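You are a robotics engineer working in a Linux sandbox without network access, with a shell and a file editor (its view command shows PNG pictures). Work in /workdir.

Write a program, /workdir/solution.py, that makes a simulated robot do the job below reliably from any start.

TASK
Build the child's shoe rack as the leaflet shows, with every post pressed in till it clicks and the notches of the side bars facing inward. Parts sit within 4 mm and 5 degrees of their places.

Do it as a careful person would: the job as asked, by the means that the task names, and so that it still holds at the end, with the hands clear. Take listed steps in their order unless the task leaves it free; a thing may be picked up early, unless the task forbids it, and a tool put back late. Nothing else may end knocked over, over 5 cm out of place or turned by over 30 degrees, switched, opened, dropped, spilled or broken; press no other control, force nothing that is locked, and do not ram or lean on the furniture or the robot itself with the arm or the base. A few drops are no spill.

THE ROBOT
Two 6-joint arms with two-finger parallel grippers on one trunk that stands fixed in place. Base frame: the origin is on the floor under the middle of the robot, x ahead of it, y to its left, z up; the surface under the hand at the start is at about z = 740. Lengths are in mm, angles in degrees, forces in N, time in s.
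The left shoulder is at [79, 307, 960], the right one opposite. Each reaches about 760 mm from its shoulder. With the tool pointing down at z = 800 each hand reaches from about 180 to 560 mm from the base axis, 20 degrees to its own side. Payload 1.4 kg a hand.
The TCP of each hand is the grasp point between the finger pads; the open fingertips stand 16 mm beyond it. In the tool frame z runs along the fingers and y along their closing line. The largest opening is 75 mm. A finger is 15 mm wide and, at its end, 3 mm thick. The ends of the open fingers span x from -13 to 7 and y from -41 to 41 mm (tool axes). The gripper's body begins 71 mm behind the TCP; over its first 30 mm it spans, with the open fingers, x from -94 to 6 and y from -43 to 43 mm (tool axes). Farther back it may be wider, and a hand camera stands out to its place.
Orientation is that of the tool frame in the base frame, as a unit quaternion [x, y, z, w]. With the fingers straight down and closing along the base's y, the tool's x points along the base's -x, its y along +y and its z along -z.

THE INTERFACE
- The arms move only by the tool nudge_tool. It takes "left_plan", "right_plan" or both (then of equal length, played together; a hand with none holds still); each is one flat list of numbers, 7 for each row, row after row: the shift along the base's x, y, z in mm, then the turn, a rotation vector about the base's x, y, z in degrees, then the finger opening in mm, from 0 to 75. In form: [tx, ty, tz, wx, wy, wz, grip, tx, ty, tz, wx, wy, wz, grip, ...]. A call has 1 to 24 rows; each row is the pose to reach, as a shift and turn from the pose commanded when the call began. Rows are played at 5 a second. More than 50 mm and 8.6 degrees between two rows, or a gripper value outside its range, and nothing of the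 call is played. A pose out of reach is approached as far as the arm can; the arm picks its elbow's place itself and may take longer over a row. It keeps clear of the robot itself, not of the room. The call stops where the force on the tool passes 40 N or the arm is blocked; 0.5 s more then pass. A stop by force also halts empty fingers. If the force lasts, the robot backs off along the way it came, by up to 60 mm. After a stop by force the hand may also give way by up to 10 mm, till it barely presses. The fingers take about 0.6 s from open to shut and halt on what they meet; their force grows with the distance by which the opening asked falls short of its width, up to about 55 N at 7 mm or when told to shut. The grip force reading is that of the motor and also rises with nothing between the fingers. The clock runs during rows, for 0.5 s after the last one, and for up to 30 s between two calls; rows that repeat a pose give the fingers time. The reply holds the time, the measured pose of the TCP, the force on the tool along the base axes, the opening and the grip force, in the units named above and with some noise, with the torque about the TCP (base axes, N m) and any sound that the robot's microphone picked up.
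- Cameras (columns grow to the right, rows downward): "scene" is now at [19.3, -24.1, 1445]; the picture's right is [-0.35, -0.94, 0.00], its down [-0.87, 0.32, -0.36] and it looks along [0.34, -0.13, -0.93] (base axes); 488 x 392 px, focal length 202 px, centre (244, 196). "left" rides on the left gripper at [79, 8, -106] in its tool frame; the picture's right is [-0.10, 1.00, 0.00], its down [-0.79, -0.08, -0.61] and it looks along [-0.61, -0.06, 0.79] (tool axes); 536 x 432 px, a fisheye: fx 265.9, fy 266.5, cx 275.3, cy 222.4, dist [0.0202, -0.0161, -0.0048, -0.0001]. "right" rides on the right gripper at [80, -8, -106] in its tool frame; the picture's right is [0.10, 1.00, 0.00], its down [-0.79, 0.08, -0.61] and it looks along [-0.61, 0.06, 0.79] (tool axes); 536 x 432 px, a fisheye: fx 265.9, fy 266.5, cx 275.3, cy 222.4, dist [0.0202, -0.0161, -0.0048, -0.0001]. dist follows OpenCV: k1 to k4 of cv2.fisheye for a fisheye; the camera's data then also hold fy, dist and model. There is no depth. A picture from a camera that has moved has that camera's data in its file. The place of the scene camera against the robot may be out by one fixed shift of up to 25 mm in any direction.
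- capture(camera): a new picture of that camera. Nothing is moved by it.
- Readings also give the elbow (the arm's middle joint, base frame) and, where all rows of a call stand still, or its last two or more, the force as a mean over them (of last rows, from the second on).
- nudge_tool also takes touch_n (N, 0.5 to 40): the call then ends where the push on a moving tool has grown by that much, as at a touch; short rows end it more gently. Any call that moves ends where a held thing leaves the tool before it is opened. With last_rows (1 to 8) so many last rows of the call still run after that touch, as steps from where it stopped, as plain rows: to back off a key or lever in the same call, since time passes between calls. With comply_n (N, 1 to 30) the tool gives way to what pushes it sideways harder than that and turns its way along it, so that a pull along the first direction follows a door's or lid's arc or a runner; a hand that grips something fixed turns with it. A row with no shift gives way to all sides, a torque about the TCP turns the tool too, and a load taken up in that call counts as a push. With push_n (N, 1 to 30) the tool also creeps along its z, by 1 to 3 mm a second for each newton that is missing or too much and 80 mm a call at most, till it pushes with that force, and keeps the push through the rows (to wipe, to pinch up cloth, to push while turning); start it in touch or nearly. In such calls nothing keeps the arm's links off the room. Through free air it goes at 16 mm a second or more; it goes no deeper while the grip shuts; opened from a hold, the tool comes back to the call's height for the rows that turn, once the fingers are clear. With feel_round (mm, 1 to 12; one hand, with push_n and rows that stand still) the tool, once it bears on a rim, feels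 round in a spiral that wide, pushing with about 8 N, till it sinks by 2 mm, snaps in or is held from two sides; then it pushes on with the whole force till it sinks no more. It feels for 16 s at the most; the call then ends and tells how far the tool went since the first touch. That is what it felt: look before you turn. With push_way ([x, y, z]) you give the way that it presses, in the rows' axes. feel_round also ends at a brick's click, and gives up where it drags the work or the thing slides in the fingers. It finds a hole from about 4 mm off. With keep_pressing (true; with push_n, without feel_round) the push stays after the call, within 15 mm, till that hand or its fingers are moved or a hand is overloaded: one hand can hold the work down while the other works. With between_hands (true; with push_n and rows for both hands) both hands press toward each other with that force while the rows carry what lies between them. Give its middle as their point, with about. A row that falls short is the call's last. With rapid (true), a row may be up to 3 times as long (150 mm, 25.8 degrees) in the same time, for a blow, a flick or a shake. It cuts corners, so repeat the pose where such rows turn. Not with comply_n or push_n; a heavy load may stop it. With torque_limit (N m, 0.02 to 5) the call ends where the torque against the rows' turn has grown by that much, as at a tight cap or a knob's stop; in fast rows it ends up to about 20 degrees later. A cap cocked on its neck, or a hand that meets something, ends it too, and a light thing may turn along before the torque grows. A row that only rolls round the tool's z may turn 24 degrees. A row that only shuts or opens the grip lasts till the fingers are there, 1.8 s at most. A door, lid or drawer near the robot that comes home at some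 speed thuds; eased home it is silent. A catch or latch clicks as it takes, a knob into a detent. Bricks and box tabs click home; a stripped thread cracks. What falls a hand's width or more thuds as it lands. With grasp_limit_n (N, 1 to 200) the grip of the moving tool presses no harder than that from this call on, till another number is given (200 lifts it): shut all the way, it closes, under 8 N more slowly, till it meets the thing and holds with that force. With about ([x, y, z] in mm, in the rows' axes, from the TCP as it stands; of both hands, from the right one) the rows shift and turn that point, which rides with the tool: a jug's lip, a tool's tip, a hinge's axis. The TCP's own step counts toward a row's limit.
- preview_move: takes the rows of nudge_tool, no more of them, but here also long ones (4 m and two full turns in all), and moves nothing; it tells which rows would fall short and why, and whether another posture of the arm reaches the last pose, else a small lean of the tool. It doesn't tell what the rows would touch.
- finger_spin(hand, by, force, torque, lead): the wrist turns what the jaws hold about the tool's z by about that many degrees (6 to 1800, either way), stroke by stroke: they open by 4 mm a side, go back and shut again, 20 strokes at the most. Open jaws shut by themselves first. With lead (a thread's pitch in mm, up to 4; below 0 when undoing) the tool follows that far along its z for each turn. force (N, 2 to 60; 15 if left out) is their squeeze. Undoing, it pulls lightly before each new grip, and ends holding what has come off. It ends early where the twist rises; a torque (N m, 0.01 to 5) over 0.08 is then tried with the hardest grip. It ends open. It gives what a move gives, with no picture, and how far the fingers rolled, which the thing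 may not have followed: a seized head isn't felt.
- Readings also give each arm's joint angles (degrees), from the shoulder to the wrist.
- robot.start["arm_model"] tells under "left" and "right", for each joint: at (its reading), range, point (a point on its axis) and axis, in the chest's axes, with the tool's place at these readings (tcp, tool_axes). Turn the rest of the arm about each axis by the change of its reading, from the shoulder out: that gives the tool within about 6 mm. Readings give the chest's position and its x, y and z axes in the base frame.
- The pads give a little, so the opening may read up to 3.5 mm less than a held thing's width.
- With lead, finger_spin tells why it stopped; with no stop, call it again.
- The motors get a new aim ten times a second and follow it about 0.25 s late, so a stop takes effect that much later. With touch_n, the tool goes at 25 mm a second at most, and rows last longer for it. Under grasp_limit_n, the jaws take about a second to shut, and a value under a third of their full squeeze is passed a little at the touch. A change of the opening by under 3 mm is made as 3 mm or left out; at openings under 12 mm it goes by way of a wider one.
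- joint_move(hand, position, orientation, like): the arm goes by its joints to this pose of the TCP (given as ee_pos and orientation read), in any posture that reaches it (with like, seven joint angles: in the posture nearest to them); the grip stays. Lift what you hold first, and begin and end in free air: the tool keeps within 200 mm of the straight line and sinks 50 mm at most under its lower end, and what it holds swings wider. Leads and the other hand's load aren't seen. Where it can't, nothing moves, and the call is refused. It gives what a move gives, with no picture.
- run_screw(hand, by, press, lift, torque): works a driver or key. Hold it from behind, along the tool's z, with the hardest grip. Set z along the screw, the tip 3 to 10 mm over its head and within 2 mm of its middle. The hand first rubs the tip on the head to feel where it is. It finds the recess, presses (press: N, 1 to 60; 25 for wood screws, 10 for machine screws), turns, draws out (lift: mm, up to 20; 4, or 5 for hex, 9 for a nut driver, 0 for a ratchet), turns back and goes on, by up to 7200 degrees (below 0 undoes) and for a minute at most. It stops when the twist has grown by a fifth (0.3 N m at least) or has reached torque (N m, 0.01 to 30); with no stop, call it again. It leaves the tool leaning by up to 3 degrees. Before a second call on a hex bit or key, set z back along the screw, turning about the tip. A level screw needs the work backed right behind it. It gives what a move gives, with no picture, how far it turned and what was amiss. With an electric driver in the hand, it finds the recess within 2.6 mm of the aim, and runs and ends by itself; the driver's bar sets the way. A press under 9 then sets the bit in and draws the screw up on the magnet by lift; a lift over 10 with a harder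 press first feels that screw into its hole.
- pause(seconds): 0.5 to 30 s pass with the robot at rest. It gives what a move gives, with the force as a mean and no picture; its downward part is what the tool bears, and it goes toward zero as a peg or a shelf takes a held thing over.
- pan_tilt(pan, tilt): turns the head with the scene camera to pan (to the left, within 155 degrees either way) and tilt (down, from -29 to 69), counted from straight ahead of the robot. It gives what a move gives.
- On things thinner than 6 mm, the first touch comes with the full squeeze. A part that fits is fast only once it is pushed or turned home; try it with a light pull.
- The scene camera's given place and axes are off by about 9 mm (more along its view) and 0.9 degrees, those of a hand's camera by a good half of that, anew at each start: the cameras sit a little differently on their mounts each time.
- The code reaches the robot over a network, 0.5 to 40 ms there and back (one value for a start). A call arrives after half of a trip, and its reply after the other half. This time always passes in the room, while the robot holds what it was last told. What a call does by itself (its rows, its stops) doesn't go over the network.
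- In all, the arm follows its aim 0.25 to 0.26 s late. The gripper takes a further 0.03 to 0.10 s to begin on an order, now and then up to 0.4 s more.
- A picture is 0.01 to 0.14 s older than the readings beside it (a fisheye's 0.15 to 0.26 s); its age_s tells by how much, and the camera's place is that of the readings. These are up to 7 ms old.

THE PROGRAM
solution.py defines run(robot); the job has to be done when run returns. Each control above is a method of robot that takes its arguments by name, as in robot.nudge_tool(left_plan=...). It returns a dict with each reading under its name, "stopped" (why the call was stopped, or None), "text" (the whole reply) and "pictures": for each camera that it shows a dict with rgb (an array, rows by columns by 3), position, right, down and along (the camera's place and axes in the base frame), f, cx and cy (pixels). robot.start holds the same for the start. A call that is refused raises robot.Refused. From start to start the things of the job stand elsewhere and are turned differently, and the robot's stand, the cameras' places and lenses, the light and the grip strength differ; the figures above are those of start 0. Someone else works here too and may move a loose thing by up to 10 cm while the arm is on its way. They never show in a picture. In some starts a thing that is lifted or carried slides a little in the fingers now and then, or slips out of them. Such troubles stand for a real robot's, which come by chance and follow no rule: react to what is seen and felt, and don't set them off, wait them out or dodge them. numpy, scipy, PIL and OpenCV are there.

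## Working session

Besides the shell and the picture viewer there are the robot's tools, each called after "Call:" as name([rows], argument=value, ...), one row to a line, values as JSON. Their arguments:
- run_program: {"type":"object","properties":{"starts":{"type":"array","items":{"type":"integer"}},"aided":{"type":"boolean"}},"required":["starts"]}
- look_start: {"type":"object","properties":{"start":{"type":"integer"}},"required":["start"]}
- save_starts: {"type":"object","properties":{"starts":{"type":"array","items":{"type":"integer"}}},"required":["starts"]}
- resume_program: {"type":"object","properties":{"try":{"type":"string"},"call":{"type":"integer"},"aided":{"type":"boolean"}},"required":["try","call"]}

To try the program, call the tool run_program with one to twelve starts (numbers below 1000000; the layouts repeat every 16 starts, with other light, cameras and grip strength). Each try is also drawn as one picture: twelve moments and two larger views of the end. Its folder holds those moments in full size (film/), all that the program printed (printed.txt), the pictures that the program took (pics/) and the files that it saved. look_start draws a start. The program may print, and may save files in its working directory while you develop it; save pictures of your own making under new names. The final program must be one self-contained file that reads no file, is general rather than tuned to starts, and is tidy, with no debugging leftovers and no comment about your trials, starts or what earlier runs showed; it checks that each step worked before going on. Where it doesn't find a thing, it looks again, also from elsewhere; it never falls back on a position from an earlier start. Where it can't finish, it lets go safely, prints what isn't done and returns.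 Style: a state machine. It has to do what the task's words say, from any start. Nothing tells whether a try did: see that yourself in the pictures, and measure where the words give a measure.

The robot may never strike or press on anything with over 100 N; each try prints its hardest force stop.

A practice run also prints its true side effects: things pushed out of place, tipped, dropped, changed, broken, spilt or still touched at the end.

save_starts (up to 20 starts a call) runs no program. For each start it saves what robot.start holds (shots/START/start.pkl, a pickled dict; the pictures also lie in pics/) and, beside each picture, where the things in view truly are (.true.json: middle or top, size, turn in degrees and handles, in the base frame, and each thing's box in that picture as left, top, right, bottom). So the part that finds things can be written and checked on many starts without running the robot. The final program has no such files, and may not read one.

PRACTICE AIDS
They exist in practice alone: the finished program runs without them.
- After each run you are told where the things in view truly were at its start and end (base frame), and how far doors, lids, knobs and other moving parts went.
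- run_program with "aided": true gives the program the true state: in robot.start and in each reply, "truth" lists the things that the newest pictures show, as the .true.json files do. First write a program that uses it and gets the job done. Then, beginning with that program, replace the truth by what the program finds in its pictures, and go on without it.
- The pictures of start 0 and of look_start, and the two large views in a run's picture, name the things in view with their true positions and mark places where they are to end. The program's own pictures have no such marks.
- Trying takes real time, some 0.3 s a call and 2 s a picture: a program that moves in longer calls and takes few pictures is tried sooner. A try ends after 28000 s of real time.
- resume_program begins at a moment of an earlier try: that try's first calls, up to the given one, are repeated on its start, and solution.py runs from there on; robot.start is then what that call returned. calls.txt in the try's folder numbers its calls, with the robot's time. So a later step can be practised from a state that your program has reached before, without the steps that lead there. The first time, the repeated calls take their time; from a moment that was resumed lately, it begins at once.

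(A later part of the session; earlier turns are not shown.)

Call:
run_program(starts=[0,5,6,9,10,12,3,11,13,14,15,23], aided=true)

```text
start 0: the program ran to its end; ended at 478 s after 271 calls; force stops 0; side effects: none; picture: runs/026_start0/film.png
truly, at the start (base frame, mm): bottom shelf middle [357.0, -115.0, 753.0], turned -89.0 degrees; middle side bar middle [251.0, 298.0, 760.0], turned -92.0 degrees; middle side bar middle [241.0, 139.0, 760.0], turned 96.0 degrees; rack rail middle [325.0, -359.0, 758.0], turned 0.0 degrees; rack rail middle [325.0, -399.0, 758.0], turned 0.0 degrees; rack rail middle [325.0, -439.0, 758.0], turned 0.0 degrees; top side bar middle [241.0, 203.0, 759.0], turned -85.0 degrees; top side bar middle [287.0, 86.0, 759.0], turned 88.0 degrees; rack rail middle [325.0, -479.0, 758.0], turned 0.0 degrees; rack rail middle [325.0, -519.0, 758.0], turned 0.0 degrees; rack rail middle [325.0, -559.0, 758.0], turned 0.0 degrees; rack post middle [415.0, 274.0, 807.0], turned -87.0 degrees; rack post middle [417.0, 224.0, 807.0], turned -87.0 degrees; rack post middle [420.0, 174.0, 807.0], turned -87.0 degrees; rack post middle [422.0, 124.0, 807.0], turned -87.0 degrees; rack post middle [465.0, 276.0, 807.0], turned -87.0 degrees
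truly, at the end (base frame, mm): bottom shelf middle [358.0, -114.0, 753.0], turned -90.0 degrees; middle side bar middle [358.0, -269.0, 868.0], turned 91.0 degrees; middle side bar middle [225.0, -37.0, 752.0], turned 147.0 degrees; rack rail middle [325.0, -359.0, 758.0], turned 0.0 degrees; rack rail middle [325.0, -399.0, 758.0], turned 0.0 degrees; rack rail middle [325.0, -439.0, 758.0], turned 0.0 degrees; top side bar middle [241.0, 203.0, 759.0], turned -85.0 degrees; top side bar middle [287.0, 86.0, 759.0], turned 88.0 degrees; rack rail middle [325.0, -479.0, 758.0], turned 0.0 degrees; rack rail middle [325.0, -519.0, 758.0], turned 0.0 degrees; rack rail middle [325.0, -559.0, 758.0], turned 0.0 degrees; rack post middle [429.0, 42.0, 807.0], turned -149.0 degrees; rack post middle [285.0, 41.0, 807.0], turned -119.0 degrees; rack post middle [287.0, -269.0, 807.0], turned -29.0 degrees; rack post middle [431.0, -268.0, 807.0], turned -136.0 degrees; rack post middle [465.0, 276.0, 807.0], turned -87.0 degrees
right middle bar, carry: dropped on purpose
left middle bar, pick: the robot would not follow the way
left middle bar, pick: the robot would not follow the way
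left middle bar, pick: the robot would not follow the way
left middle bar, pick: the robot would not follow the way
left middle bar, pick: the robot would not follow the way
left middle bar, pick: the robot would not follow the way
left middle bar, pick: the robot would not follow the way
left middle bar, pick: the robot would not follow the way
left middle bar, pick: the robot would not follow the way
left middle bar, pick: the robot would not follow the way
left middle bar, pick: the robot would not follow the way
Not done: left middle bar, lower far rail, lower middle rail, lower near rail, upper far left post, upper far right post, upper near left post, upper near right post, left top bar, right top bar, upper far rail, upper middle rail, upper near rail
calls 271 real 895 {'preview_move': 114, 'preview_move n': 63, 'nudge_tool': 403, 'nudge_tool n': 125, 'capture': 87, 'capture n': 44, 'pause': 53, 'pause n': 39}

start 5: the program ran to its end; ended at 1038 s after 642 calls; force stops 0; side effects: none; picture: runs/026_start5/film.png
truly, at the start (base frame, mm): bottom shelf middle [317.0, -78.0, 753.0], turned -106.0 degrees; middle side bar middle [240.0, 380.0, 760.0], turned 159.0 degrees; middle side bar middle [246.0, 206.0, 760.0], turned 90.0 degrees; rack rail middle [325.0, -309.0, 758.0], turned 0.0 degrees; rack rail middle [325.0, -349.0, 758.0], turned 0.0 degrees; rack rail middle [325.0, -389.0, 758.0], turned 0.0 degrees; top side bar middle [271.0, 262.0, 759.0], turned -94.0 degrees; top side bar middle [261.0, 150.0, 759.0], turned -85.0 degrees; rack rail middle [325.0, -429.0, 758.0], turned 0.0 degrees; rack rail middle [325.0, -469.0, 758.0], turned 0.0 degrees; rack rail middle [325.0, -509.0, 758.0], turned 0.0 degrees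; rack post middle [458.0, 329.0, 807.0], turned -104.0 degrees; rack post middle [445.0, 280.0, 807.0], turned -104.0 degrees; rack post middle [433.0, 232.0, 807.0], turned -104.0 degrees; rack post middle [421.0, 183.0, 807.0], turned -104.0 degrees; rack post middle [506.0, 317.0, 807.0], turned -104.0 degrees
truly, at the end (base frame, mm): bottom shelf middle [317.0, -78.0, 753.0], turned -106.0 degrees; middle side bar middle [360.0, 70.0, 868.0], turned -106.0 degrees; middle side bar middle [274.0, -227.0, 868.0], turned 74.0 degrees; rack rail middle [325.0, -308.0, 758.0], turned 0.0 degrees; rack rail middle [356.0, -90.0, 874.0], turned 74.0 degrees; rack rail middle [325.0, -388.0, 758.0], turned 0.0 degrees; top side bar middle [308.0, 266.0, 759.0], turned 150.0 degrees; top side bar middle [335.0, 373.0, 759.0], turned -58.0 degrees; rack rail middle [325.0, -428.0, 758.0], turned 0.0 degrees; rack rail middle [317.0, -79.0, 874.0], turned 74.0 degrees; rack rail middle [279.0, -68.0, 874.0], turned 74.0 degrees; rack post middle [205.0, -207.0, 807.0], turned 74.0 degrees; rack post middle [291.0, 91.0, 807.0], turned 148.0 degrees; rack post middle [429.0, 51.0, 807.0], turned 164.0 degrees; rack post middle [220.0, 40.0, 748.0], turned -176.0 degrees; rack post middle [291.0, 90.0, 929.0], turned 165.0 degrees
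lower far left post, carry: dropped on purpose
lower near left post, pick: the post is not where it was
lower far rail, carry: dropped on purpose
upper far right post, pick: a pose is out of reach
upper far right post, pick: the post is not where it was
upper near right post, pick: the post is not where it was
upper near right post, pick: the post is not where it was
upper near right post, pick: the robot would not follow the way
upper near right post, pick: the robot would not follow the way
upper near right post, pick: the robot would not follow the way
upper near right post, pick: the robot would not follow the way
upper near right post, pick: the robot would not follow the way
Not done: upper near right post, left top bar, right top bar, upper far rail, upper middle rail, upper near rail
calls 642 real 1829 {'preview_move': 160, 'preview_move n': 124, 'nudge_tool': 1003, 'nudge_tool n': 300, 'capture': 209, 'capture n': 113, 'pause': 129, 'pause n': 105}

start 6: the program ran to its end; ended at 1093 s after 676 calls; force stops 0; side effects: none; picture: runs/026_start6/film.png
truly, at the start (base frame, mm): bottom shelf middle [494.0, 57.0, 753.0], turned -91.0 degrees; middle side bar middle [428.0, 493.0, 760.0], turned 84.0 degrees; middle side bar middle [331.0, 82.0, 760.0], turned 167.0 degrees; rack rail middle [475.0, -159.0, 758.0], turned 0.0 degrees; rack rail middle [475.0, -199.0, 758.0], turned 0.0 degrees; rack rail middle [475.0, -239.0, 758.0], turned 0.0 degrees; top side bar middle [393.0, 428.0, 759.0], turned -97.0 degrees; top side bar middle [399.0, 326.0, 759.0], turned -64.0 degrees; rack rail middle [475.0, -279.0, 758.0], turned 0.0 degrees; rack rail middle [475.0, -319.0, 758.0], turned 0.0 degrees; rack rail middle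 [475.0, -359.0, 758.0], turned 0.0 degrees; rack post middle [571.0, 427.0, 807.0], turned -90.0 degrees; rack post middle [571.0, 377.0, 807.0], turned -90.0 degrees; rack post middle [571.0, 327.0, 807.0], turned -90.0 degrees; rack post middle [571.0, 277.0, 807.0], turned -90.0 degrees; rack post middle [621.0, 427.0, 807.0], turned -90.0 degrees
truly, at the end (base frame, mm): bottom shelf middle [494.0, 57.0, 753.0], turned -91.0 degrees; middle side bar middle [490.0, -98.0, 868.0], turned 89.0 degrees; middle side bar middle [498.0, 212.0, 868.0], turned -92.0 degrees; rack rail middle [495.0, 55.0, 996.0], turned 89.0 degrees; rack rail middle [454.0, 57.0, 874.0], turned 89.0 degrees; rack rail middle [454.0, 55.0, 996.0], turned 89.0 degrees; top side bar middle [498.0, 214.0, 989.0], turned -92.0 degrees; top side bar middle [490.0, -99.0, 989.0], turned 89.0 degrees; rack rail middle [535.0, 55.0, 996.0], turned 89.0 degrees; rack rail middle [534.0, 55.0, 874.0], turned 89.0 degrees; rack rail middle [494.0, 56.0, 874.0], turned 89.0 degrees; rack post middle [418.0, -96.0, 807.0], turned -106.0 degrees; rack post middle [426.0, 214.0, 807.0], turned -91.0 degrees; rack post middle [562.0, -100.0, 807.0], turned 178.0 degrees; rack post middle [570.0, 210.0, 807.0], turned -166.0 degrees; rack post middle [570.0, 211.0, 929.0], turned -32.0 degrees
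lower far left post, fit: the post and its seat are not seen well enough
The rack is built.
calls 676 real 2003 {'preview_move': 104, 'preview_move n': 97, 'nudge_tool': 1306, 'nudge_tool n': 362, 'capture': 216, 'capture n': 115, 'pause': 141, 'pause n': 102}

start 9: the program ran to its end; ended at 1067 s after 644 calls; force stops 0; side effects: none; picture: runs/026_start9/film.png
truly, at the start (base frame, mm): bottom shelf middle [429.0, -1.0, 753.0], turned -74.0 degrees; middle side bar middle [442.0, 485.0, 760.0], turned -170.0 degrees; middle side bar middle [345.0, 290.0, 760.0], turned 93.0 degrees; rack rail middle [413.0, -225.0, 758.0], turned 0.0 degrees; rack rail middle [413.0, -265.0, 758.0], turned 0.0 degrees; rack rail middle [413.0, -305.0, 758.0], turned 0.0 degrees; top side bar middle [380.0, 359.0, 759.0], turned -86.0 degrees; top side bar middle [344.0, 240.0, 759.0], turned 90.0 degrees; rack rail middle [413.0, -345.0, 758.0], turned 0.0 degrees; rack rail middle [413.0, -385.0, 758.0], turned 0.0 degrees; rack rail middle [412.0, -425.0, 758.0], turned 0.0 degrees; rack post middle [536.0, 411.0, 807.0], turned -96.0 degrees; rack post middle [530.0, 361.0, 807.0], turned -96.0 degrees; rack post middle [525.0, 312.0, 807.0], turned -96.0 degrees; rack post middle [520.0, 262.0, 807.0], turned -96.0 degrees; rack post middle [585.0, 406.0, 807.0], turned -96.0 degrees
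truly, at the end (base frame, mm): bottom shelf middle [429.0, -1.0, 753.0], turned -74.0 degrees; middle side bar middle [386.0, 148.0, 868.0], turned -74.0 degrees; middle side bar middle [471.0, -150.0, 868.0], turned 106.0 degrees; rack rail middle [428.0, -3.0, 996.0], turned 106.0 degrees; rack rail middle [390.0, -13.0, 874.0], turned 106.0 degrees; rack rail middle [391.0, -14.0, 996.0], turned 106.0 degrees; top side bar middle [472.0, -151.0, 989.0], turned 106.0 degrees; top side bar middle [385.0, 149.0, 989.0], turned -74.0 degrees; rack rail middle [467.0, 9.0, 996.0], turned 106.0 degrees; rack rail middle [429.0, -2.0, 874.0], turned 106.0 degrees; rack rail middle [467.0, 9.0, 874.0], turned 106.0 degrees; rack post middle [401.0, -170.0, 807.0], turned -164.0 degrees; rack post middle [317.0, 128.0, 807.0], turned -134.0 degrees; rack post middle [540.0, -131.0, 807.0], turned -179.0 degrees; rack post middle [402.0, -170.0, 929.0], turned -119.0 degrees; rack post middle [317.0, 129.0, 929.0], turned -105.0 degrees
lower far right post: stopped in row 7 (left hand): the arm was blocked; the commanded pose is now the measured one
upper far left post, pick: stopped in row 6 (left hand): the held thing left the tool; the commanded pose is now the measured one
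upper far left post, recover: the top bar has slipped out of the fingers
upper near right post: stopped in row 9 (left hand): the arm was blocked; the commanded pose is now the measured one
The rack is built.
calls 644 real 1939 {'preview_move': 130, 'preview_move n': 96, 'nudge_tool': 1209, 'nudge_tool n': 347, 'capture': 194, 'capture n': 107, 'pause': 130, 'pause n': 94}

start 10: the program ran to its end; ended at 1403 s after 895 calls; force stops 0; side effects: none; picture: runs/026_start10/film.png
truly, at the start (base frame, mm): bottom shelf middle [390.0, -49.0, 753.0], turned -93.0 degrees; middle side bar middle [278.0, 316.0, 760.0], turned 83.0 degrees; middle side bar middle [245.0, 111.0, 760.0], turned -7.0 degrees; rack rail middle [371.0, -322.0, 758.0], turned 0.0 degrees; rack rail middle [371.0, -362.0, 758.0], turned 0.0 degrees; rack rail middle [371.0, -402.0, 758.0], turned 0.0 degrees; top side bar middle [296.0, 254.0, 759.0], turned -88.0 degrees; top side bar middle [530.0, -5.0, 759.0], turned 174.0 degrees; rack rail middle [371.0, -442.0, 758.0], turned 0.0 degrees; rack rail middle [370.0, -482.0, 758.0], turned 0.0 degrees; rack rail middle [370.0, -522.0, 758.0], turned 0.0 degrees; rack post middle [471.0, 333.0, 807.0], turned -95.0 degrees; rack post middle [467.0, 283.0, 807.0], turned -95.0 degrees; rack post middle [463.0, 233.0, 807.0], turned -95.0 degrees; rack post middle [459.0, 183.0, 807.0], turned -95.0 degrees; rack post middle [521.0, 329.0, 807.0], turned -95.0 degrees
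truly, at the end (base frame, mm): bottom shelf middle [390.0, -73.0, 753.0], turned -91.0 degrees; middle side bar middle [387.0, -228.0, 868.0], turned 89.0 degrees; middle side bar middle [392.0, 82.0, 868.0], turned -91.0 degrees; rack rail middle [390.0, -73.0, 874.0], turned 89.0 degrees; rack rail middle [430.0, -74.0, 874.0], turned 89.0 degrees; rack rail middle [350.0, -73.0, 996.0], turned 89.0 degrees; top side bar middle [393.0, 82.0, 989.0], turned -91.0 degrees; top side bar middle [387.0, -229.0, 989.0], turned 89.0 degrees; rack rail middle [389.0, -74.0, 996.0], turned 89.0 degrees; rack rail middle [350.0, -73.0, 874.0], turned 89.0 degrees; rack rail middle [429.0, -76.0, 996.0], turned 89.0 degrees; rack post middle [464.0, 81.0, 807.0], turned -77.0 degrees; rack post middle [320.0, 83.0, 807.0], turned -108.0 degrees; rack post middle [315.0, -227.0, 807.0], turned -152.0 degrees; rack post middle [459.0, -229.0, 807.0], turned -61.0 degrees; rack post middle [315.0, -227.0, 929.0], turned -121.0 degrees
lower near right post, fit: the post and its seat are not seen well enough
right middle bar, fit: the middle bar doesn't go in
right middle bar, fit: the middle bar doesn't go in
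right middle bar, review: the shelf is not where it was
right middle bar, review: the shelf is not where it was
right middle bar, review: the shelf is not where it was
right middle bar, fit: the middle bar doesn't go in
right middle bar, review: the shelf is not where it was
upper far right post, fit: the post and its seat are not seen well enough
upper near right post: stopped in row 8 (left hand): the arm was blocked; the commanded pose is now the measured one
right top bar, fit: the top bar doesn't go in
right top bar, fit: the top bar doesn't go in
right top bar, fit: the top bar doesn't go in
right top bar, review: the shelf is not where it was
The rack is built.
calls 895 real 2616 {'preview_move': 158, 'preview_move n': 120, 'nudge_tool': 1582, 'nudge_tool n': 446, 'capture': 304, 'capture n': 174, 'pause': 239, 'pause n': 155}

start 12: the program ran to its end; ended at 1070 s after 654 calls; force stops 0; side effects: none; picture: runs/026_start12/film.png
truly, at the start (base frame, mm): bottom shelf middle [351.0, 36.0, 753.0], turned 96.0 degrees; middle side bar middle [273.0, 462.0, 760.0], turned 21.0 degrees; middle side bar middle [236.0, 295.0, 760.0], turned 91.0 degrees; rack rail middle [316.0, -216.0, 758.0], turned 0.0 degrees; rack rail middle [316.0, -256.0, 758.0], turned 0.0 degrees; rack rail middle [316.0, -296.0, 758.0], turned 0.0 degrees; top side bar middle [257.0, 347.0, 759.0], turned -87.0 degrees; top side bar middle [270.0, 242.0, 759.0], turned 90.0 degrees; rack rail middle [316.0, -336.0, 758.0], turned 0.0 degrees; rack rail middle [315.0, -376.0, 758.0], turned 0.0 degrees; rack rail middle [315.0, -416.0, 758.0], turned 0.0 degrees; rack post middle [401.0, 416.0, 807.0], turned -90.0 degrees; rack post middle [402.0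, 366.0, 807.0], turned -90.0 degrees; rack post middle [402.0, 316.0, 807.0], turned -90.0 degrees; rack post middle [402.0, 266.0, 807.0], turned -90.0 degrees; rack post middle [451.0, 416.0, 807.0], turned -90.0 degrees
truly, at the end (base frame, mm): bottom shelf middle [351.0, 36.0, 753.0], turned 96.0 degrees; middle side bar middle [333.0, 190.0, 868.0], turned -84.0 degrees; middle side bar middle [367.0, -118.0, 868.0], turned 96.0 degrees; rack rail middle [351.0, 36.0, 874.0], turned 96.0 degrees; rack rail middle [311.0, 30.0, 874.0], turned 96.0 degrees; rack rail middle [311.0, 31.0, 996.0], turned 96.0 degrees; top side bar middle [368.0, -119.0, 989.0], turned 96.0 degrees; top side bar middle [333.0, 191.0, 989.0], turned -84.0 degrees; rack rail middle [350.0, 35.0, 996.0], turned 96.0 degrees; rack rail middle [390.0, 39.0, 874.0], turned 96.0 degrees; rack rail middle [391.0, 39.0, 996.0], turned 96.0 degrees; rack post middle [296.0, -126.0, 807.0], turned 141.0 degrees; rack post middle [262.0, 183.0, 807.0], turned -99.0 degrees; rack post middle [405.0, 198.0, 807.0], turned -84.0 degrees; rack post middle [439.0, -110.0, 807.0], turned -114.0 degrees; rack post middle [296.0, -126.0, 929.0], turned -174.0 degrees
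upper far right post: stopped in row 6 (left hand): the arm was blocked; the commanded pose is now the measured one
right top bar, pick: the robot would not follow the way
right top bar, pick: the robot would not follow the way
right top bar, pick: the robot would not follow the way
The rack is built.
calls 654 real 1904 {'preview_move': 127, 'preview_move n': 115, 'nudge_tool': 1180, 'nudge_tool n': 342, 'capture': 200, 'capture n': 105, 'pause': 124, 'pause n': 92}

start 3: the program ran to its end; ended at 1412 s after 854 calls; force stops 0; side effects: none; picture: runs/026_start3/film.png
truly, at the start (base frame, mm): bottom shelf middle [451.0, -72.0, 753.0], turned -100.0 degrees; middle side bar middle [449.0, 381.0, 760.0], turned 29.0 degrees; middle side bar middle [415.0, 200.0, 760.0], turned 97.0 degrees; rack rail middle [475.0, -308.0, 758.0], turned 0.0 degrees; rack rail middle [475.0, -348.0, 758.0], turned 0.0 degrees; rack rail middle [475.0, -388.0, 758.0], turned 0.0 degrees; top side bar middle [677.0, 175.0, 759.0], turned -10.0 degrees; top side bar middle [414.0, 143.0, 759.0], turned 88.0 degrees; rack rail middle [475.0, -428.0, 758.0], turned 0.0 degrees; rack rail middle [475.0, -468.0, 758.0], turned 0.0 degrees; rack rail middle [475.0, -508.0, 758.0], turned 0.0 degrees; rack post middle [559.0, 310.0, 807.0], turned -92.0 degrees; rack post middle [558.0, 260.0, 807.0], turned -92.0 degrees; rack post middle [556.0, 210.0, 807.0], turned -92.0 degrees; rack post middle [554.0, 160.0, 807.0], turned -92.0 degrees; rack post middle [609.0, 308.0, 807.0], turned -92.0 degrees
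truly, at the end (base frame, mm): bottom shelf middle [452.0, -72.0, 753.0], turned -100.0 degrees; middle side bar middle [479.0, 80.0, 868.0], turned -100.0 degrees; middle side bar middle [424.0, -225.0, 868.0], turned 80.0 degrees; rack rail middle [452.0, -81.0, 1000.0], turned 80.0 degrees; rack rail middle [491.0, -81.0, 874.0], turned 80.0 degrees; rack rail middle [492.0, -64.0, 1001.0], turned 81.0 degrees; top side bar middle [480.0, 81.0, 989.0], turned -100.0 degrees; top side bar middle [426.0, -215.0, 983.0], turned 88.0 degrees; rack rail middle [521.0, -94.0, 818.0], turned 73.0 degrees; rack rail middle [452.0, -74.0, 874.0], turned 80.0 degrees; rack rail middle [412.0, -67.0, 874.0], turned 80.0 degrees; rack post middle [550.0, 67.0, 807.0], turned -55.0 degrees; rack post middle [408.0, 93.0, 807.0], turned -129.0 degrees; rack post middle [353.0, -212.0, 807.0], turned -129.0 degrees; rack post middle [495.0, -238.0, 807.0], turned -40.0 degrees; rack post middle [550.0, 68.0, 929.0], turned -100.0 degrees
left middle bar, fit: the middle bar doesn't go in
upper far rail, check_rails: the rail doesn't lie in its notches
upper far rail, lay: the rail doesn't go in
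upper near rail, pick: the rail is not where it was
upper near rail, pick: the rail is not where it was
upper near rail, choose: no hand can bring a rail there
upper near rail, choose: no hand can bring a rail there
upper near rail, choose: no hand can bring a rail there
upper near rail, choose: no hand can bring a rail there
upper near rail, choose: no hand can bring a rail there
upper near rail, choose: no hand can bring a rail there
Not done: upper far rail, upper middle rail, upper near rail
calls 854 real 2501 {'preview_move': 183, 'preview_move n': 133, 'nudge_tool': 1482, 'nudge_tool n': 429, 'capture': 274, 'capture n': 154, 'pause': 174, 'pause n': 138}

start 11: the program ran to its end; ended at 997 s after 624 calls; force stops 0; side effects: none; picture: runs/026_start11/film.png
truly, at the start (base frame, mm): bottom shelf middle [469.0, -39.0, 753.0], turned -70.0 degrees; middle side bar middle [411.0, 423.0, 760.0], turned -61.0 degrees; middle side bar middle [428.0, 253.0, 760.0], turned 85.0 degrees; rack rail middle [460.0, -282.0, 758.0], turned 1.0 degrees; rack rail middle [461.0, -322.0, 758.0], turned 1.0 degrees; rack rail middle [462.0, -362.0, 758.0], turned 1.0 degrees; top side bar middle [395.0, 314.0, 759.0], turned -82.0 degrees; top side bar middle [419.0, 197.0, 759.0], turned 91.0 degrees; rack rail middle [463.0, -402.0, 758.0], turned 1.0 degrees; rack rail middle [463.0, -442.0, 758.0], turned 1.0 degrees; rack rail middle [464.0, -482.0, 758.0], turned 1.0 degrees; rack post middle [593.0, 373.0, 807.0], turned -104.0 degrees; rack post middle [581.0, 324.0, 807.0], turned -104.0 degrees; rack post middle [569.0, 276.0, 807.0], turned -104.0 degrees; rack post middle [557.0, 227.0, 807.0], turned -104.0 degrees; rack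 post middle [641.0, 361.0, 807.0], turned -104.0 degrees
truly, at the end (base frame, mm): bottom shelf middle [469.0, -39.0, 753.0], turned -70.0 degrees; middle side bar middle [416.0, 106.0, 868.0], turned -70.0 degrees; middle side bar middle [522.0, -185.0, 868.0], turned 110.0 degrees; rack rail middle [507.0, -28.0, 996.0], turned -70.0 degrees; rack rail middle [506.0, -26.0, 874.0], turned -70.0 degrees; rack rail middle [469.0, -41.0, 996.0], turned 110.0 degrees; top side bar middle [415.0, 107.0, 989.0], turned -70.0 degrees; top side bar middle [522.0, -186.0, 989.0], turned 110.0 degrees; rack rail middle [432.0, -55.0, 996.0], turned 110.0 degrees; rack rail middle [469.0, -40.0, 874.0], turned 110.0 degrees; rack rail middle [432.0, -54.0, 874.0], turned 110.0 degrees; rack post middle [454.0, -210.0, 807.0], turned 155.0 degrees; rack post middle [348.0, 82.0, 807.0], turned -159.0 degrees; rack post middle [589.0, -160.0, 807.0], turned 155.0 degrees; rack post middle [483.0, 131.0, 807.0], turned -85.0 degrees; rack post middle [454.0, -210.0, 929.0], turned 79.0 degrees
The rack is built.
calls 624 real 1829 {'preview_move': 104, 'preview_move n': 93, 'nudge_tool': 1163, 'nudge_tool n': 326, 'capture': 194, 'capture n': 109, 'pause': 131, 'pause n': 96}

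start 13: the program ran to its end; ended at 1031 s after 618 calls; force stops 0; side effects: none; picture: runs/026_start13/film.png
truly, at the start (base frame, mm): bottom shelf middle [487.0, -35.0, 753.0], turned -91.0 degrees; middle side bar middle [409.0, 396.0, 760.0], turned -98.0 degrees; middle side bar middle [417.0, 204.0, 760.0], turned 98.0 degrees; rack rail middle [471.0, -276.0, 758.0], turned -1.0 degrees; rack rail middle [470.0, -316.0, 758.0], turned -1.0 degrees; rack rail middle [469.0, -356.0, 758.0], turned -1.0 degrees; top side bar middle [387.0, 326.0, 759.0], turned -88.0 degrees; top side bar middle [347.0, -8.0, 759.0], turned -16.0 degrees; rack rail middle [468.0, -396.0, 758.0], turned -1.0 degrees; rack rail middle [467.0, -436.0, 758.0], turned -1.0 degrees; rack rail middle [466.0, -476.0, 758.0], turned -1.0 degrees; rack post middle [556.0, 348.0, 807.0], turned -76.0 degrees; rack post middle [568.0, 300.0, 807.0], turned -76.0 degrees; rack post middle [580.0, 251.0, 807.0], turned -76.0 degrees; rack post middle [592.0, 202.0, 807.0], turned -76.0 degrees; rack post middle [605.0, 360.0, 807.0], turned -76.0 degrees
truly, at the end (base frame, mm): bottom shelf middle [487.0, -35.0, 753.0], turned -91.0 degrees; middle side bar middle [490.0, 120.0, 868.0], turned -91.0 degrees; middle side bar middle [484.0, -190.0, 868.0], turned 89.0 degrees; rack rail middle [487.0, -36.0, 874.0], turned 89.0 degrees; rack rail middle [527.0, -37.0, 874.0], turned 89.0 degrees; rack rail middle [448.0, -36.0, 996.0], turned 89.0 degrees; top side bar middle [490.0, 120.0, 989.0], turned -91.0 degrees; top side bar middle [485.0, -191.0, 989.0], turned 89.0 degrees; rack rail middle [487.0, -37.0, 996.0], turned 89.0 degrees; rack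 rail middle [447.0, -36.0, 874.0], turned 89.0 degrees; rack rail middle [527.0, -38.0, 996.0], turned 89.0 degrees; rack post middle [562.0, 118.0, 807.0], turned -45.0 degrees; rack post middle [556.0, -192.0, 807.0], turned 136.0 degrees; rack post middle [418.0, 121.0, 807.0], turned -76.0 degrees; rack post middle [412.0, -189.0, 807.0], turned -107.0 degrees; rack post middle [562.0, 119.0, 929.0], turned -92.0 degrees
lower near right post: stopped in row 6 (left hand): the arm was blocked; the commanded pose is now the measured one
upper near right post: stopped in row 6 (left hand): the arm was blocked; the commanded pose is now the measured one
The rack is built.
calls 618 real 1855 {'preview_move': 100, 'preview_move n': 91, 'nudge_tool': 1196, 'nudge_tool n': 336, 'capture': 189, 'capture n': 102, 'pause': 122, 'pause n': 89}

start 14: the program ran to its end; ended at 410 s after 236 calls; force stops 0; side effects: none; picture: runs/026_start14/film.png
truly, at the start (base frame, mm): bottom shelf middle [438.0, 10.0, 753.0], turned -91.0 degrees; middle side bar middle [616.0, 365.0, 760.0], turned -178.0 degrees; middle side bar middle [353.0, 330.0, 760.0], turned 83.0 degrees; rack rail middle [417.0, -222.0, 758.0], turned 0.0 degrees; rack rail middle [417.0, -262.0, 758.0], turned 0.0 degrees; rack rail middle [418.0, -302.0, 758.0], turned 0.0 degrees; top side bar middle [363.0, 391.0, 759.0], turned -96.0 degrees; top side bar middle [370.0, 215.0, 759.0], turned 86.0 degrees; rack rail middle [418.0, -342.0, 758.0], turned 0.0 degrees; rack rail middle [418.0, -382.0, 758.0], turned 0.0 degrees; rack rail middle [418.0, -422.0, 758.0], turned 0.0 degrees; rack post middle [496.0, 401.0, 807.0], turned -84.0 degrees; rack post middle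 [501.0, 351.0, 807.0], turned -84.0 degrees; rack post middle [506.0, 301.0, 807.0], turned -84.0 degrees; rack post middle [511.0, 251.0, 807.0], turned -84.0 degrees; rack post middle [546.0, 406.0, 807.0], turned -84.0 degrees
truly, at the end (base frame, mm): bottom shelf middle [438.0, 10.0, 753.0], turned -91.0 degrees; middle side bar middle [616.0, 365.0, 760.0], turned -178.0 degrees; middle side bar middle [434.0, -145.0, 868.0], turned 89.0 degrees; rack rail middle [417.0, -222.0, 758.0], turned 0.0 degrees; rack rail middle [417.0, -262.0, 758.0], turned 0.0 degrees; rack rail middle [418.0, -302.0, 758.0], turned 0.0 degrees; top side bar middle [363.0, 391.0, 759.0], turned -96.0 degrees; top side bar middle [370.0, 215.0, 759.0], turned 86.0 degrees; rack rail middle [418.0, -342.0, 758.0], turned 0.0 degrees; rack rail middle [418.0, -382.0, 758.0], turned 0.0 degrees; rack rail middle [418.0, -422.0, 758.0], turned 0.0 degrees; rack post middle [369.0, 167.0, 807.0], turned -121.0 degrees; rack post middle [506.0, -146.0, 807.0], turned 179.0 degrees; rack post middle [513.0, 163.0, 807.0], turned -150.0 degrees; rack post middle [362.0, -143.0, 807.0], turned -92.0 degrees; rack post middle [546.0, 406.0, 807.0], turned -84.0 degrees
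lower far right post: stopped in row 7 (left hand): the arm was blocked; the commanded pose is now the measured one
lower near right post, fit: the post and its seat are not seen well enough
left middle bar, choose: no hand can bring a middle bar there
left middle bar, choose: no hand can bring a middle bar there
left middle bar, choose: no hand can bring a middle bar there
left middle bar, choose: no hand can bring a middle bar there
left middle bar, choose: no hand can bring a middle bar there
left middle bar, choose: no hand can bring a middle bar there
left middle bar, choose: no hand can bring a middle bar there
left middle bar, choose: no hand can bring a middle bar there
left middle bar, choose: no hand can bring a middle bar there
left middle bar, choose: no hand can bring a middle bar there
Not done: left middle bar, lower far rail, lower middle rail, lower near rail, upper far left post, upper far right post, upper near left post, upper near right post, left top bar, right top bar, upper far rail, upper middle rail, upper near rail
calls 236 real 804 {'preview_move': 80, 'preview_move n': 45, 'nudge_tool': 358, 'nudge_tool n': 103, 'capture': 95, 'capture n': 47, 'pause': 52, 'pause n': 41}

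start 15: the program ran to its end; ended at 1069 s after 638 calls; force stops 0; side effects: none; picture: runs/026_start15/film.png
truly, at the start (base frame, mm): bottom shelf middle [375.0, 3.0, 753.0], turned -80.0 degrees; middle side bar middle [278.0, 487.0, 760.0], turned -53.0 degrees; middle side bar middle [310.0, 297.0, 760.0], turned 109.0 degrees; rack rail middle [364.0, -230.0, 758.0], turned 1.0 degrees; rack rail middle [364.0, -270.0, 758.0], turned 1.0 degrees; rack rail middle [365.0, -310.0, 758.0], turned 1.0 degrees; top side bar middle [321.0, 384.0, 759.0], turned 87.0 degrees; top side bar middle [321.0, 222.0, 759.0], turned 92.0 degrees; rack rail middle [365.0, -350.0, 758.0], turned 1.0 degrees; rack rail middle [366.0, -390.0, 758.0], turned 1.0 degrees; rack rail middle [367.0, -430.0, 758.0], turned 1.0 degrees; rack post middle [497.0, 386.0, 807.0], turned -105.0 degrees; rack post middle [484.0, 338.0, 807.0], turned -105.0 degrees; rack post middle [470.0, 290.0, 807.0], turned -105.0 degrees; rack post middle [457.0, 241.0, 807.0], turned -105.0 degrees; rack post middle [545.0, 373.0, 807.0], turned -105.0 degrees
truly, at the end (base frame, mm): bottom shelf middle [375.0, 3.0, 753.0], turned -80.0 degrees; middle side bar middle [348.0, 155.0, 868.0], turned -80.0 degrees; middle side bar middle [401.0, -150.0, 868.0], turned 100.0 degrees; rack rail middle [374.0, 2.0, 874.0], turned 100.0 degrees; rack rail middle [414.0, 9.0, 874.0], turned 100.0 degrees; rack rail middle [335.0, -5.0, 996.0], turned 100.0 degrees; top side bar middle [349.0, 156.0, 989.0], turned -80.0 degrees; top side bar middle [401.0, -151.0, 989.0], turned 100.0 degrees; rack rail middle [375.0, 2.0, 996.0], turned 100.0 degrees; rack rail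 middle [336.0, -5.0, 874.0], turned 100.0 degrees; rack rail middle [414.0, 8.0, 996.0], turned 100.0 degrees; rack post middle [419.0, 168.0, 929.0], turned -110.0 degrees; rack post middle [330.0, -162.0, 807.0], turned -155.0 degrees; rack post middle [278.0, 143.0, 807.0], turned -170.0 degrees; rack post middle [472.0, -138.0, 807.0], turned 145.0 degrees; rack post middle [472.0, -138.0, 929.0], turned -65.0 degrees
lower far left post, pick: the middle bar has been moved
lower far right post: stopped in row 6 (left hand): the arm was blocked; the commanded pose is now the measured one
lower near right post, fit: the post and its seat are not seen well enough
upper far right post: stopped in row 6 (left hand): the arm was blocked; the commanded pose is now the measured one
The rack is built.
calls 638 real 1932 {'preview_move': 148, 'preview_move n': 112, 'nudge_tool': 1155, 'nudge_tool n': 323, 'capture': 213, 'capture n': 108, 'pause': 136, 'pause n': 95}

start 23: the program ran to its end; ended at 1174 s after 708 calls; force stops 0; side effects: none; picture: runs/026_start23/film.png
truly, at the start (base frame, mm): bottom shelf middle [424.0, -10.0, 753.0], turned -86.0 degrees; middle side bar middle [275.0, 436.0, 760.0], turned -180.0 degrees; middle side bar middle [320.0, 252.0, 760.0], turned 90.0 degrees; rack rail middle [272.0, -37.0, 746.0], turned -89.0 degrees; rack rail middle [375.0, -299.0, 758.0], turned 0.0 degrees; rack rail middle [375.0, -339.0, 758.0], turned 0.0 degrees; top side bar middle [301.0, 304.0, 759.0], turned -86.0 degrees; top side bar middle [332.0, 209.0, 759.0], turned 91.0 degrees; rack rail middle [375.0, -379.0, 758.0], turned 0.0 degrees; rack rail middle [375.0, -419.0, 758.0], turned 0.0 degrees; rack rail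 middle [375.0, -459.0, 758.0], turned 0.0 degrees; rack post middle [483.0, 396.0, 807.0], turned -95.0 degrees; rack post middle [478.0, 346.0, 807.0], turned -95.0 degrees; rack post middle [473.0, 297.0, 807.0], turned -95.0 degrees; rack post middle [468.0, 247.0, 807.0], turned -95.0 degrees; rack post middle [532.0, 391.0, 807.0], turned -95.0 degrees
truly, at the end (base frame, mm): bottom shelf middle [424.0, -10.0, 753.0], turned -86.0 degrees; middle side bar middle [415.0, 145.0, 868.0], turned -86.0 degrees; middle side bar middle [434.0, -165.0, 868.0], turned 94.0 degrees; rack rail middle [384.0, -15.0, 996.0], turned -87.0 degrees; rack rail middle [464.0, -9.0, 874.0], turned 93.0 degrees; rack rail middle [424.0, -12.0, 996.0], turned 93.0 degrees; top side bar middle [415.0, 145.0, 989.0], turned -86.0 degrees; top side bar middle [434.0, -166.0, 989.0], turned 94.0 degrees; rack rail middle [464.0, -10.0, 996.0], turned 93.0 degrees; rack rail middle [424.0, -11.0, 874.0], turned 93.0 degrees; rack rail middle [384.0, -14.0, 874.0], turned 93.0 degrees; rack post middle [486.0, 149.0, 807.0], turned -57.0 degrees; rack post middle [362.0, -169.0, 807.0], turned -146.0 degrees; rack post middle [343.0, 140.0, 807.0], turned -131.0 degrees; rack post middle [506.0, -160.0, 807.0], turned -57.0 degrees; rack post middle [362.0, -170.0, 929.0], turned -102.0 degrees
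lower far left post, pick: the middle bar has been moved
lower far right post, fit: the post and its seat are not seen well enough
lower far right post: stopped in row 6 (right hand): the arm was blocked; the commanded pose is now the measured one
lower near right post, fit: the post and its seat are not seen well enough
upper near right post: stopped in row 6 (left hand): the arm was blocked; the commanded pose is now the measured one
The rack is built.
calls 708 real 2105 {'preview_move': 148, 'preview_move n': 118, 'nudge_tool': 1253, 'nudge_tool n': 357, 'capture': 235, 'capture n': 123, 'pause': 148, 'pause n': 110}
```

```bash
cd /workdir; wc -l runs/026_start3/trace.txt runs/026_start14/trace.txt; grep -n "right top bar" runs/026_start3/trace.txt | head -20; cat dev/trace.py
```

```text
   977 runs/026_start3/trace.txt
   273 runs/026_start14/trace.txt
  1250 total
597:#533 pick: right top bar ('right', 5.0, array([361.5, 139.7, 761. ]), array([ 0.7, -0. , -0.7]))
608:#547 carry: right top bar 
609:#547 fit: right top bar ('right', 0.2, array([ 365.1, -219.5,  988.5]), array([ 0.7, -0.1, -0.7]))
631:#567 secure: right top bar 
637:#571 choose: right top bar 
638:#571 check_bar: right top bar 
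641:#573 choose: right top bar 
np.set_printoptions(precision=1, suppress=True, linewidth=200)
NAMES = {'rail holder': HOLDER, 'bottom shelf': SHELF, 'rack post': POST, 'rack rail': RAIL, 'middle side bar': MIDDLE_BAR, 'top side bar': TOP_BAR}
LOG = open('trace.txt', 'w', buffering=1)
def log(*a): print(*a, file=LOG)
TIMES = collections.Counter()
class Proxy:
    def __init__(s, robot): s.robot, s.start, s.Refused, s.n, s.last, s.truth = robot, robot.start, robot.Refused, 0, None, None
    def __getattr__(s, name):
        def call(**kw):
            s.n += 1; t0 = time.time()
            r = getattr(s.robot, name)(**kw); TIMES[name] += time.time() - t0; TIMES[name + ' n'] += 1
            if r.get('truth'): s.truth = r['truth']
            if name == 'capture': s.last = r
            elif name == 'preview_move':
                if 'every row' not in r['text']: log('      PREVIEW', r['text'])
            else:
                ex = [l for l in r['text'].split('\n') if not l.startswith(('left_', 'right_', 'chest', 'head', 't:', 'truth')) and 'joints allow' not in l]
                h = next((h for h in HANDS if h + '_plan' in kw), None)
                if h: log('      #%d t=%.0f' % (s.n, r['t']), h, len(kw[h + '_plan']) // 7, 'rows', np.array(r[h + '_ee_pos']), 'F', np.array(r[h + '_contact_force']), 'w', r[h + '_grip_width'], ' | '.join(ex)[:400])
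            return r
        return call
def overlay(sight, view, fits, s=1.5):
    b = sight.belief; img = cv2.resize((255 * (view.rgb / 255) ** .8)[:, :, ::-1].astype(np.uint8), None, fx=s, fy=s, interpolation=cv2.INTER_CUBIC)
    for t in b.known():
        X = inv(b.camera(view.name)) @ b.where(t); P, o = sight.outline(view, t.kind, X, sight.surroundings(view.name, [t]))
        for u in (view.pixels(apply(X, P)) + .5) * s - .5: cv2.circle(img, tuple(np.round(u * 16).astype(int)), 10, (255, 0, 255), -1, cv2.LINE_AA, 4)
        if t.kind in BARS:
            u = (view.pixels(apply(X, [[0, 0, 34], [22, 0, 34]])) * s).astype(int); cv2.line(img, tuple(u[0]), tuple(u[1]), (0, 255, 255), 1)
        if fits.get(t) and len(P):
            u = (view.pixels(apply(X, P.mean(0))) * s).astype(int); cv2.putText(img, '%d' % (100 * fits[t].share), tuple(u), 0, .45, (0, 255, 0), 1)
    return img
def truth_errors(job):
    b, out = job.belief, []
    def mid(t): return apply(b.where(t), t.kind.shape.ball[:3] * (t.kind is not SHELF) + [0, 0, 13 * (t.kind is SHELF)])
    for t in [b.shelf] + ([job.move.part] if job.move else []) + ([b.things[2]] if job.seat.kind is RAIL else []):
        c = [np.array(x['centre']) for x in job.robot.truth or [] if NAMES.get(x['name']) is t.kind]
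        if t.pose is not None and c: d = min((mid(t) - x for x in c), key=norm); out.append(f'{t.kind.name} {d}')
    return '; '.join(out)
FITS = {}
_follow, _look, _press, _hover = Sight.follow, Job.look, Arm.press, Job.hover
def follow(s, view, t):
    FITS[t] = f = _follow(s, view, t); return f
def look(s, hand):
    n = s.robot.n + 1; FITS.clear(); dump_obj(s, f'snaps/look{n:03d}.pkl'); t0 = time.process_time()
    v = _look(s, hand); b = s.belief
    log(f'    look #{n} {hand} {time.process_time() - t0:.1f}s known {len(b.known())}', ' '.join(f'{t.kind.name[:2]}{b.things.index(t)}:{f.share * 100:.0f}/{f.count}' for t, f in FITS.items() if f), '|', truth_errors(s))
    p = s.move and s.move.part
    if p and p.hand and s.move.action == 'fit': log('       misfit', s.misfit(p, b.shelf.pose @ s.seat.pose).ravel(), 'unsure %.2f' % s.unsure(p))
    if s.robot.truth: pickle.dump(s.robot.truth, open(f'snaps/truth{n:03d}.pkl', 'wb'))
    if p and p.built and p is s.seat.part and p.kind in BARS: log('       seat misfit', s.misfit(p, b.shelf.pose @ s.seat.pose).ravel(), 'unsure z %.2f' % s.unsure(p, [2]))
    cv2.imwrite(f'over/{n:03d}.jpg', overlay(s.sight, v, FITS)); return v
def press(s, q, point, force): log('     press', force); _press(s, q, point, force)
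def hover(s, place, *a):
    _hover(s, place, *a); log('       hovered', s.misfit(s.move.part, s.belief.shelf.pose @ place).ravel())
_vote, _height = Sight.vote_on_rail, Job.height
def vote(s, view, rail, place):
    r = _vote(s, view, rail, place); log('       vote', apply(inv(s.belief.shelf.pose), place[:3, 3]), '%.2f %.2f' % tuple(r)); return r
def height(s):
    r = _height(s); log('       height %.1f' % r); return r
Sight.vote_on_rail, Job.height = vote, height
Sight.follow, Job.look, Arm.press, Job.hover = follow, look, press, hover
def wrap(name, f):
    def state(s):
        m = s.move
        if name not in ('recover',) or True: dump_obj(s, f'snaps/state{s.robot.n:03d}_{name}.pkl')
        log(f'#{s.robot.n} {name}: {s.seat.name}', (m.hand, round(float(m.cost), 1), m.tool[:3, 3], m.tool[:3, 2]) if m and name in ('pick', 'fit', 'lay', 'hand_over', 'set_down') else '')
        try: return f(s)
        except Trouble as t: log('  TROUBLE', t); raise
    setattr(Job, name, state)
for _n in STATES: wrap(_n, getattr(Job, _n))
def run(robot):
    os.makedirs('snaps', exist_ok=True); os.makedirs('over', exist_ok=True); robot = Proxy(robot); t0 = time.time()
    if RESUME:
        job = load_obj(RESUME, robot); name = os.path.basename(RESUME); robot.n = int(name[5:8])
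        st = pickle.load(open('/workdir/shots/0/start.pkl', 'rb')); job.planner.fields = Planner(job.belief, job.room, job.sight, st).fields
        job.run(name[9:-4])
    else: Job(robot).run()
    print('calls', robot.n, 'real', round(time.time() - t0), {k: round(v) for k, v in TIMES.items()})
```

```bash
cd /workdir && cat src/f_arm.py
```

```text
# ---------------------------------------------------------------- driving an arm

class Arm:
    """One soft arm. Each joint stops short of its aim by a band of friction, and each call blurs the aim a little.

    A small Kalman filter keeps track of the aim's error (a twist), the bands' widths and their middles.
    """

    STIFFNESS = np.array([80, 80, 80, 10, 10, 10]) * 1000.0
    FRICTION = np.array([0.3, 0.45, 1.05, 1.3, 1.0, 0.75]) * DEG
    PLAY_TAKEN = np.array([0.15, 0.6, 0.5, 0.6, 0.5, 0.4]) * DEG
    LEAST_RUN = np.array([0.4, 0.8, 0.8, 1, 1, 1]) * DEG
    RUN_UP = 18.0

    def __init__(self, robot, hand, belief, arms):
        self.robot, self.hand, self.belief, self.arms = robot, hand, belief, arms
        self.kin = belief.kin[hand]
        self.friction, self.middle = self.FRICTION.copy(), np.zeros(6)
        self.P = np.diag(np.r_[np.zeros(6), 0.25 * self.FRICTION, 0.12 * self.FRICTION] ** 2)
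        self.sides, self.opening, self.clicks, self.creeping = np.ones(6), WIDE, 0, False
        self.read(robot.start)
        self.restart()
        belief.moved(hand, self.q, np.zeros(6), self.width)

    def read(self, reply):
        """Takes the joint angles, sharpened by the finer reading of the tool's pose."""
        q = np.array(reply[self.hand + "_joint angles"])[JOINTS] * DEG
        T = pose(Rotation.from_quat(reply[self.hand + "_orientation"]).as_matrix(), reply[self.hand + "_ee_pos"])
        weights = np.array([10, 10, 10, 1000, 1000, 1000.0])
        A = self.kin.jacobian(q, T[:3, 3]) * weights[:, None]
        miss = weights * between(self.kin.forward(q), T)
        self.q = q + np.linalg.solve(A.T @ A + np.eye(6) / (0.03 * DEG) ** 2, A.T @ miss)
        self.width = reply[self.hand + "_grip_width"]

    def take_clicks(self):
        clicks, self.clicks = self.clicks, 0
        return clicks

    def restart(self):
        """After a stop, and at the start, the arm aims at about where it is."""
        self.aim = self.q.copy()
        self.P[:6, :6] += spread(6, 1.5)

    # From the wanted readings to the aims.

    def band(self, q):
        return self.friction + np.eye(6)[1] * 0.085 * DEG * abs(self.kin.weight_torque(q)[1])

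    def bend(self, q, point, force):
        """How far the joints give when the tool exerts a force at a point."""
        return force @ self.kin.jacobian(q, point)[:3] / self.STIFFNESS

    def rest(self, q):
        """The aim that keeps the joints at q in the middle of their bands."""
        load = self.belief.held(self.hand)
        if not load:
            return q + self.middle
        return q + self.middle + self.bend(q, (self.kin.forward(q) @ load.pose)[:3, 3], load.kind.weight * UP)

    def aim_for(self, q, sides):
        return self.rest(q) + sides * self.band(q)

    def reading_for(self, q, sides):
        """The readings at which the joints truly stand at q."""
        if not np.isfinite(q).all():
            raise Trouble("a pose is out of reach")
        return q - self.belief.joint_error(self.hand, q, sides)

    def direction(self, start, end):
        """The side toward which each joint goes; one that hardly moves keeps its side."""
        return np.where(np.abs(end - start) > 0.12 * DEG, np.sign(end - start), self.sides)

    # Playing them.

    def play(self, aims, blur=None):
        """Moves through the aims. With blur, how exactly a joint ends at its band's edge, the filter learns from it."""
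        began, aims = self.q, np.clip(aims, *(self.kin.limits + [0.5 * DEG, -0.5 * DEG]).T)
        rows = [row for start, end in zip([self.aim, *aims], aims) for row in self.steps(start, end)]
        for i in range(0, len(rows), 24):
            self.send(rows[i:i + 24])
        if blur:
            self.learn(began, rows, blur)
        self.belief.moved(self.hand, self.q, self.lean(), self.width)

    def steps(self, start, end):
        """The fewest even steps from one aim to another that a row may take."""
        for count in itertools.count(int(np.abs(end - start).max() / DEG / 7) + 1):
            rows = np.linspace(start, end, count + 1)
            T = self.kin.forward(rows)
            turns = norm(logm(T[1:, :3, :3] @ np.swapaxes(T[:-1, :3, :3], 1, 2)))
            if norm(np.diff(T[:, :3, 3], axis=0)).max() < 40 and turns.max() < 7.5 * DEG:
                return rows[1:]

    def lean(self):
        return np.clip((self.aim - self.rest(self.q)) / self.PLAY_TAKEN, -1, 1)

    def send(self, rows):
        here = self.kin.forward(self.aim)
        plan = [np.r_[between(here, T) / [1, 1, 1, DEG, DEG, DEG], self.opening] for T in self.kin.forward(np.array(rows))]
        plan = {self.hand + "_plan": np.ravel(plan).tolist()}
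        try:
            if np.abs(np.array(rows) - self.aim).max() > 15 * DEG and "short" in self.robot.preview_move(**plan)["text"]:
                raise NoWay("the robot would not follow the way")
            reply = self.robot.nudge_tool(**plan)
        except self.robot.Refused as refusal:
            raise Trouble(f"a move was refused: {refusal}") from refusal
        short = re.search(r"out of reach[^\n]*?row (\d+)", reply["text"])
        self.aim, self.creeping = rows[int(short[1]) - 1 if short else -1], True
        self.P[:6, :6] += spread(10, 2.5) if short else spread(0.35, 0.08)
        self.heed(reply)
        if short:
            raise Trouble("a move fell short")

    def wait(self):
        """An arm goes on creeping for a moment after a move, and a picture is older than its readings."""
        if any(arm.creeping for arm in self.arms.values()):
            self.heed(self.robot.pause(seconds=0.5))
        for arm in self.arms.values():
            arm.creeping = False

    def heed(self, reply):
        self.clicks += sum(len(re.findall("snap|click", line)) for line in reply["text"].splitlines() if "heard" in line)
        for arm in self.arms.values():
            arm.read(reply)
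            if reply["stopped"]:
                arm.restart()
            self.belief.moved(arm.hand, arm.q, self.belief.lean[arm.hand], arm.width)
        if reply["stopped"]:
            raise Trouble(reply["stopped"])

    def learn(self, q, rows, blur):
        """Compares how far the joints lag behind their aim with what was expected."""
        band, offset, run = self.band(self.q), self.rest(self.q) - self.q, np.zeros(6)
        for aim in rows:
            step = np.clip(q, aim - offset - band, aim - offset + band) - q
            q, run = q + step, np.where(step * run < 0, 0, run) + step
        lag = self.aim - offset - self.q
        driven = (np.abs(run) > 0.25 * DEG) & ((self.aim - offset - q) * np.sign(run) > 0.9 * band)
        sides = np.where(driven, np.sign(run), np.sign(lag) * (np.abs(lag) > band))
        surprise = np.where(sides != 0, lag - sides * band, 0)
        T = self.kin.forward(self.q)
        J = self.kin.jacobian(self.q, T[:3, 3])
        J = np.linalg.inv(np.vstack([J[:3], T[:3, :3].T @ J[3:]]))
        if np.abs(surprise).max() > 1.5 * DEG:
            self.P[:6, :6] += spread(15, 4)
        H = np.hstack([-J, np.diag(sides), np.eye(6)])
        noise = J @ spread(0.45, 0.05) @ J.T + np.diag(np.where(sides != 0, blur * self.FRICTION, 10 * DEG) ** 2)
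        gain = self.P @ H.T @ np.linalg.inv(H @ self.P @ H.T + noise)
        step = gain @ surprise
        self.P -= gain @ H @ self.P
        self.P[6:, 6:] += np.diag(np.tile(0.015 * self.FRICTION, 2) ** 2)
        self.aim = self.aim + J @ step[:6]
        self.friction, self.middle = self.friction + step[6:12], self.middle + step[12:]

    # Kinds of move.

    def leg(self, start, goal):
        """Aims for a quick move from one true posture to another."""
        self.sides = self.direction(start, goal)
        first, last = (self.aim_for(self.reading_for(q, self.sides), self.sides) for q in (start, goal))
        return [first + 0.1 * (last - first), last, last]

    def legs(self, postures):
        postures = [self.belief.angles(self.hand), *postures]
        return [aim for start, goal in zip(postures, postures[1:]) for aim in self.leg(start, goal)]

    def travel(self, postures):
        aims = self.legs(postures)
        self.play(aims + aims[-1:], 0.3)

    def settle(self, T, way, vias=()):
        """Comes to rest exactly at T: each joint makes its last run from a known side, as for going on along the way."""
        goal, before = self.kin.inverse(np.array([T, shifted(T, -self.RUN_UP * way)]))
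        sides = self.direction(before, goal)
        lead = sides * np.maximum(np.abs(np.nan_to_num(goal - before)), self.LEAST_RUN)
        end = self.reading_for(goal, sides)
        aims = self.legs([*vias, goal - lead])[:-2]
        aims += [self.aim_for(end - lead, self.sides)] * 2
        self.sides = sides
        self.play(aims + [self.aim_for(end - k * lead, sides) for k in (2 / 3, 1 / 3, 0, 0, 0)], 0.08)

    def glide(self, T, way, length, step=8.0, blur=None):
        """Goes in a straight line along the way, for the given length, to T."""
        left = np.linspace(length, 0, int(length / step) + 2)
        postures = self.kin.inverse(np.array([shifted(T, -d * way) for d in left]))
        sides = self.sides = self.direction(postures[0], postures[-1])
        aims = []
        for q in postures[1:]:
            q = self.reading_for(q, sides)
            aims.append(np.where((q - self.q) * sides > 0.03 * DEG, self.aim_for(q, sides), self.aim_for(self.q, 0.6 * sides)))
        self.play(aims + aims[-1:], blur)

    def withdraw(self, way, length):
        """Backs off in a straight line, as far as the arm reaches; once more if it has stayed well short."""
        start, lengths = self.belief.tool(self.hand), np.linspace(0, length, 7)
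        reached = self.kin.margin(self.kin.inverse(np.array([shifted(start, d * way) for d in lengths])), 9) > 0
        length = lengths[np.cumprod(reached).sum() - 1] * reached[0]
        for _ in range(2):
            left = length - between(start, self.belief.tool(self.hand))[:3] @ way
            if left > 10:
                self.glide(shifted(start, length * way), way, left, 12, 0.3)

    def shove(self, T):
        """Makes for T, and leans on whatever holds the hand back."""
        first, last, _ = self.legs([self.kin.inverse(T)])
        self.play([*np.linspace(first, last, 4), last])

    def press(self, q, point, force):
        """Pushes straight down at a point, from the readings q at which the push is nil."""
        bend, band = self.bend(q, point, -force * UP), self.band(q)
        aim = q + self.middle + bend + np.clip(2 * bend / band, -1, 1) * band
        self.play([self.aim + k * (aim - self.aim) for k in (0.25, 0.5, 0.75, 1, 1, 1)])

    def relax(self, q):
        aim = q + self.middle
        self.play([self.aim + k * (aim - self.aim) for k in (1 / 3, 2 / 3, 1, 1)])

    def grip(self, opening):
        self.opening = opening
        self.play([self.aim] * 2)
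        if self.width < opening - 6:
            self.play([self.aim] * 4)
```

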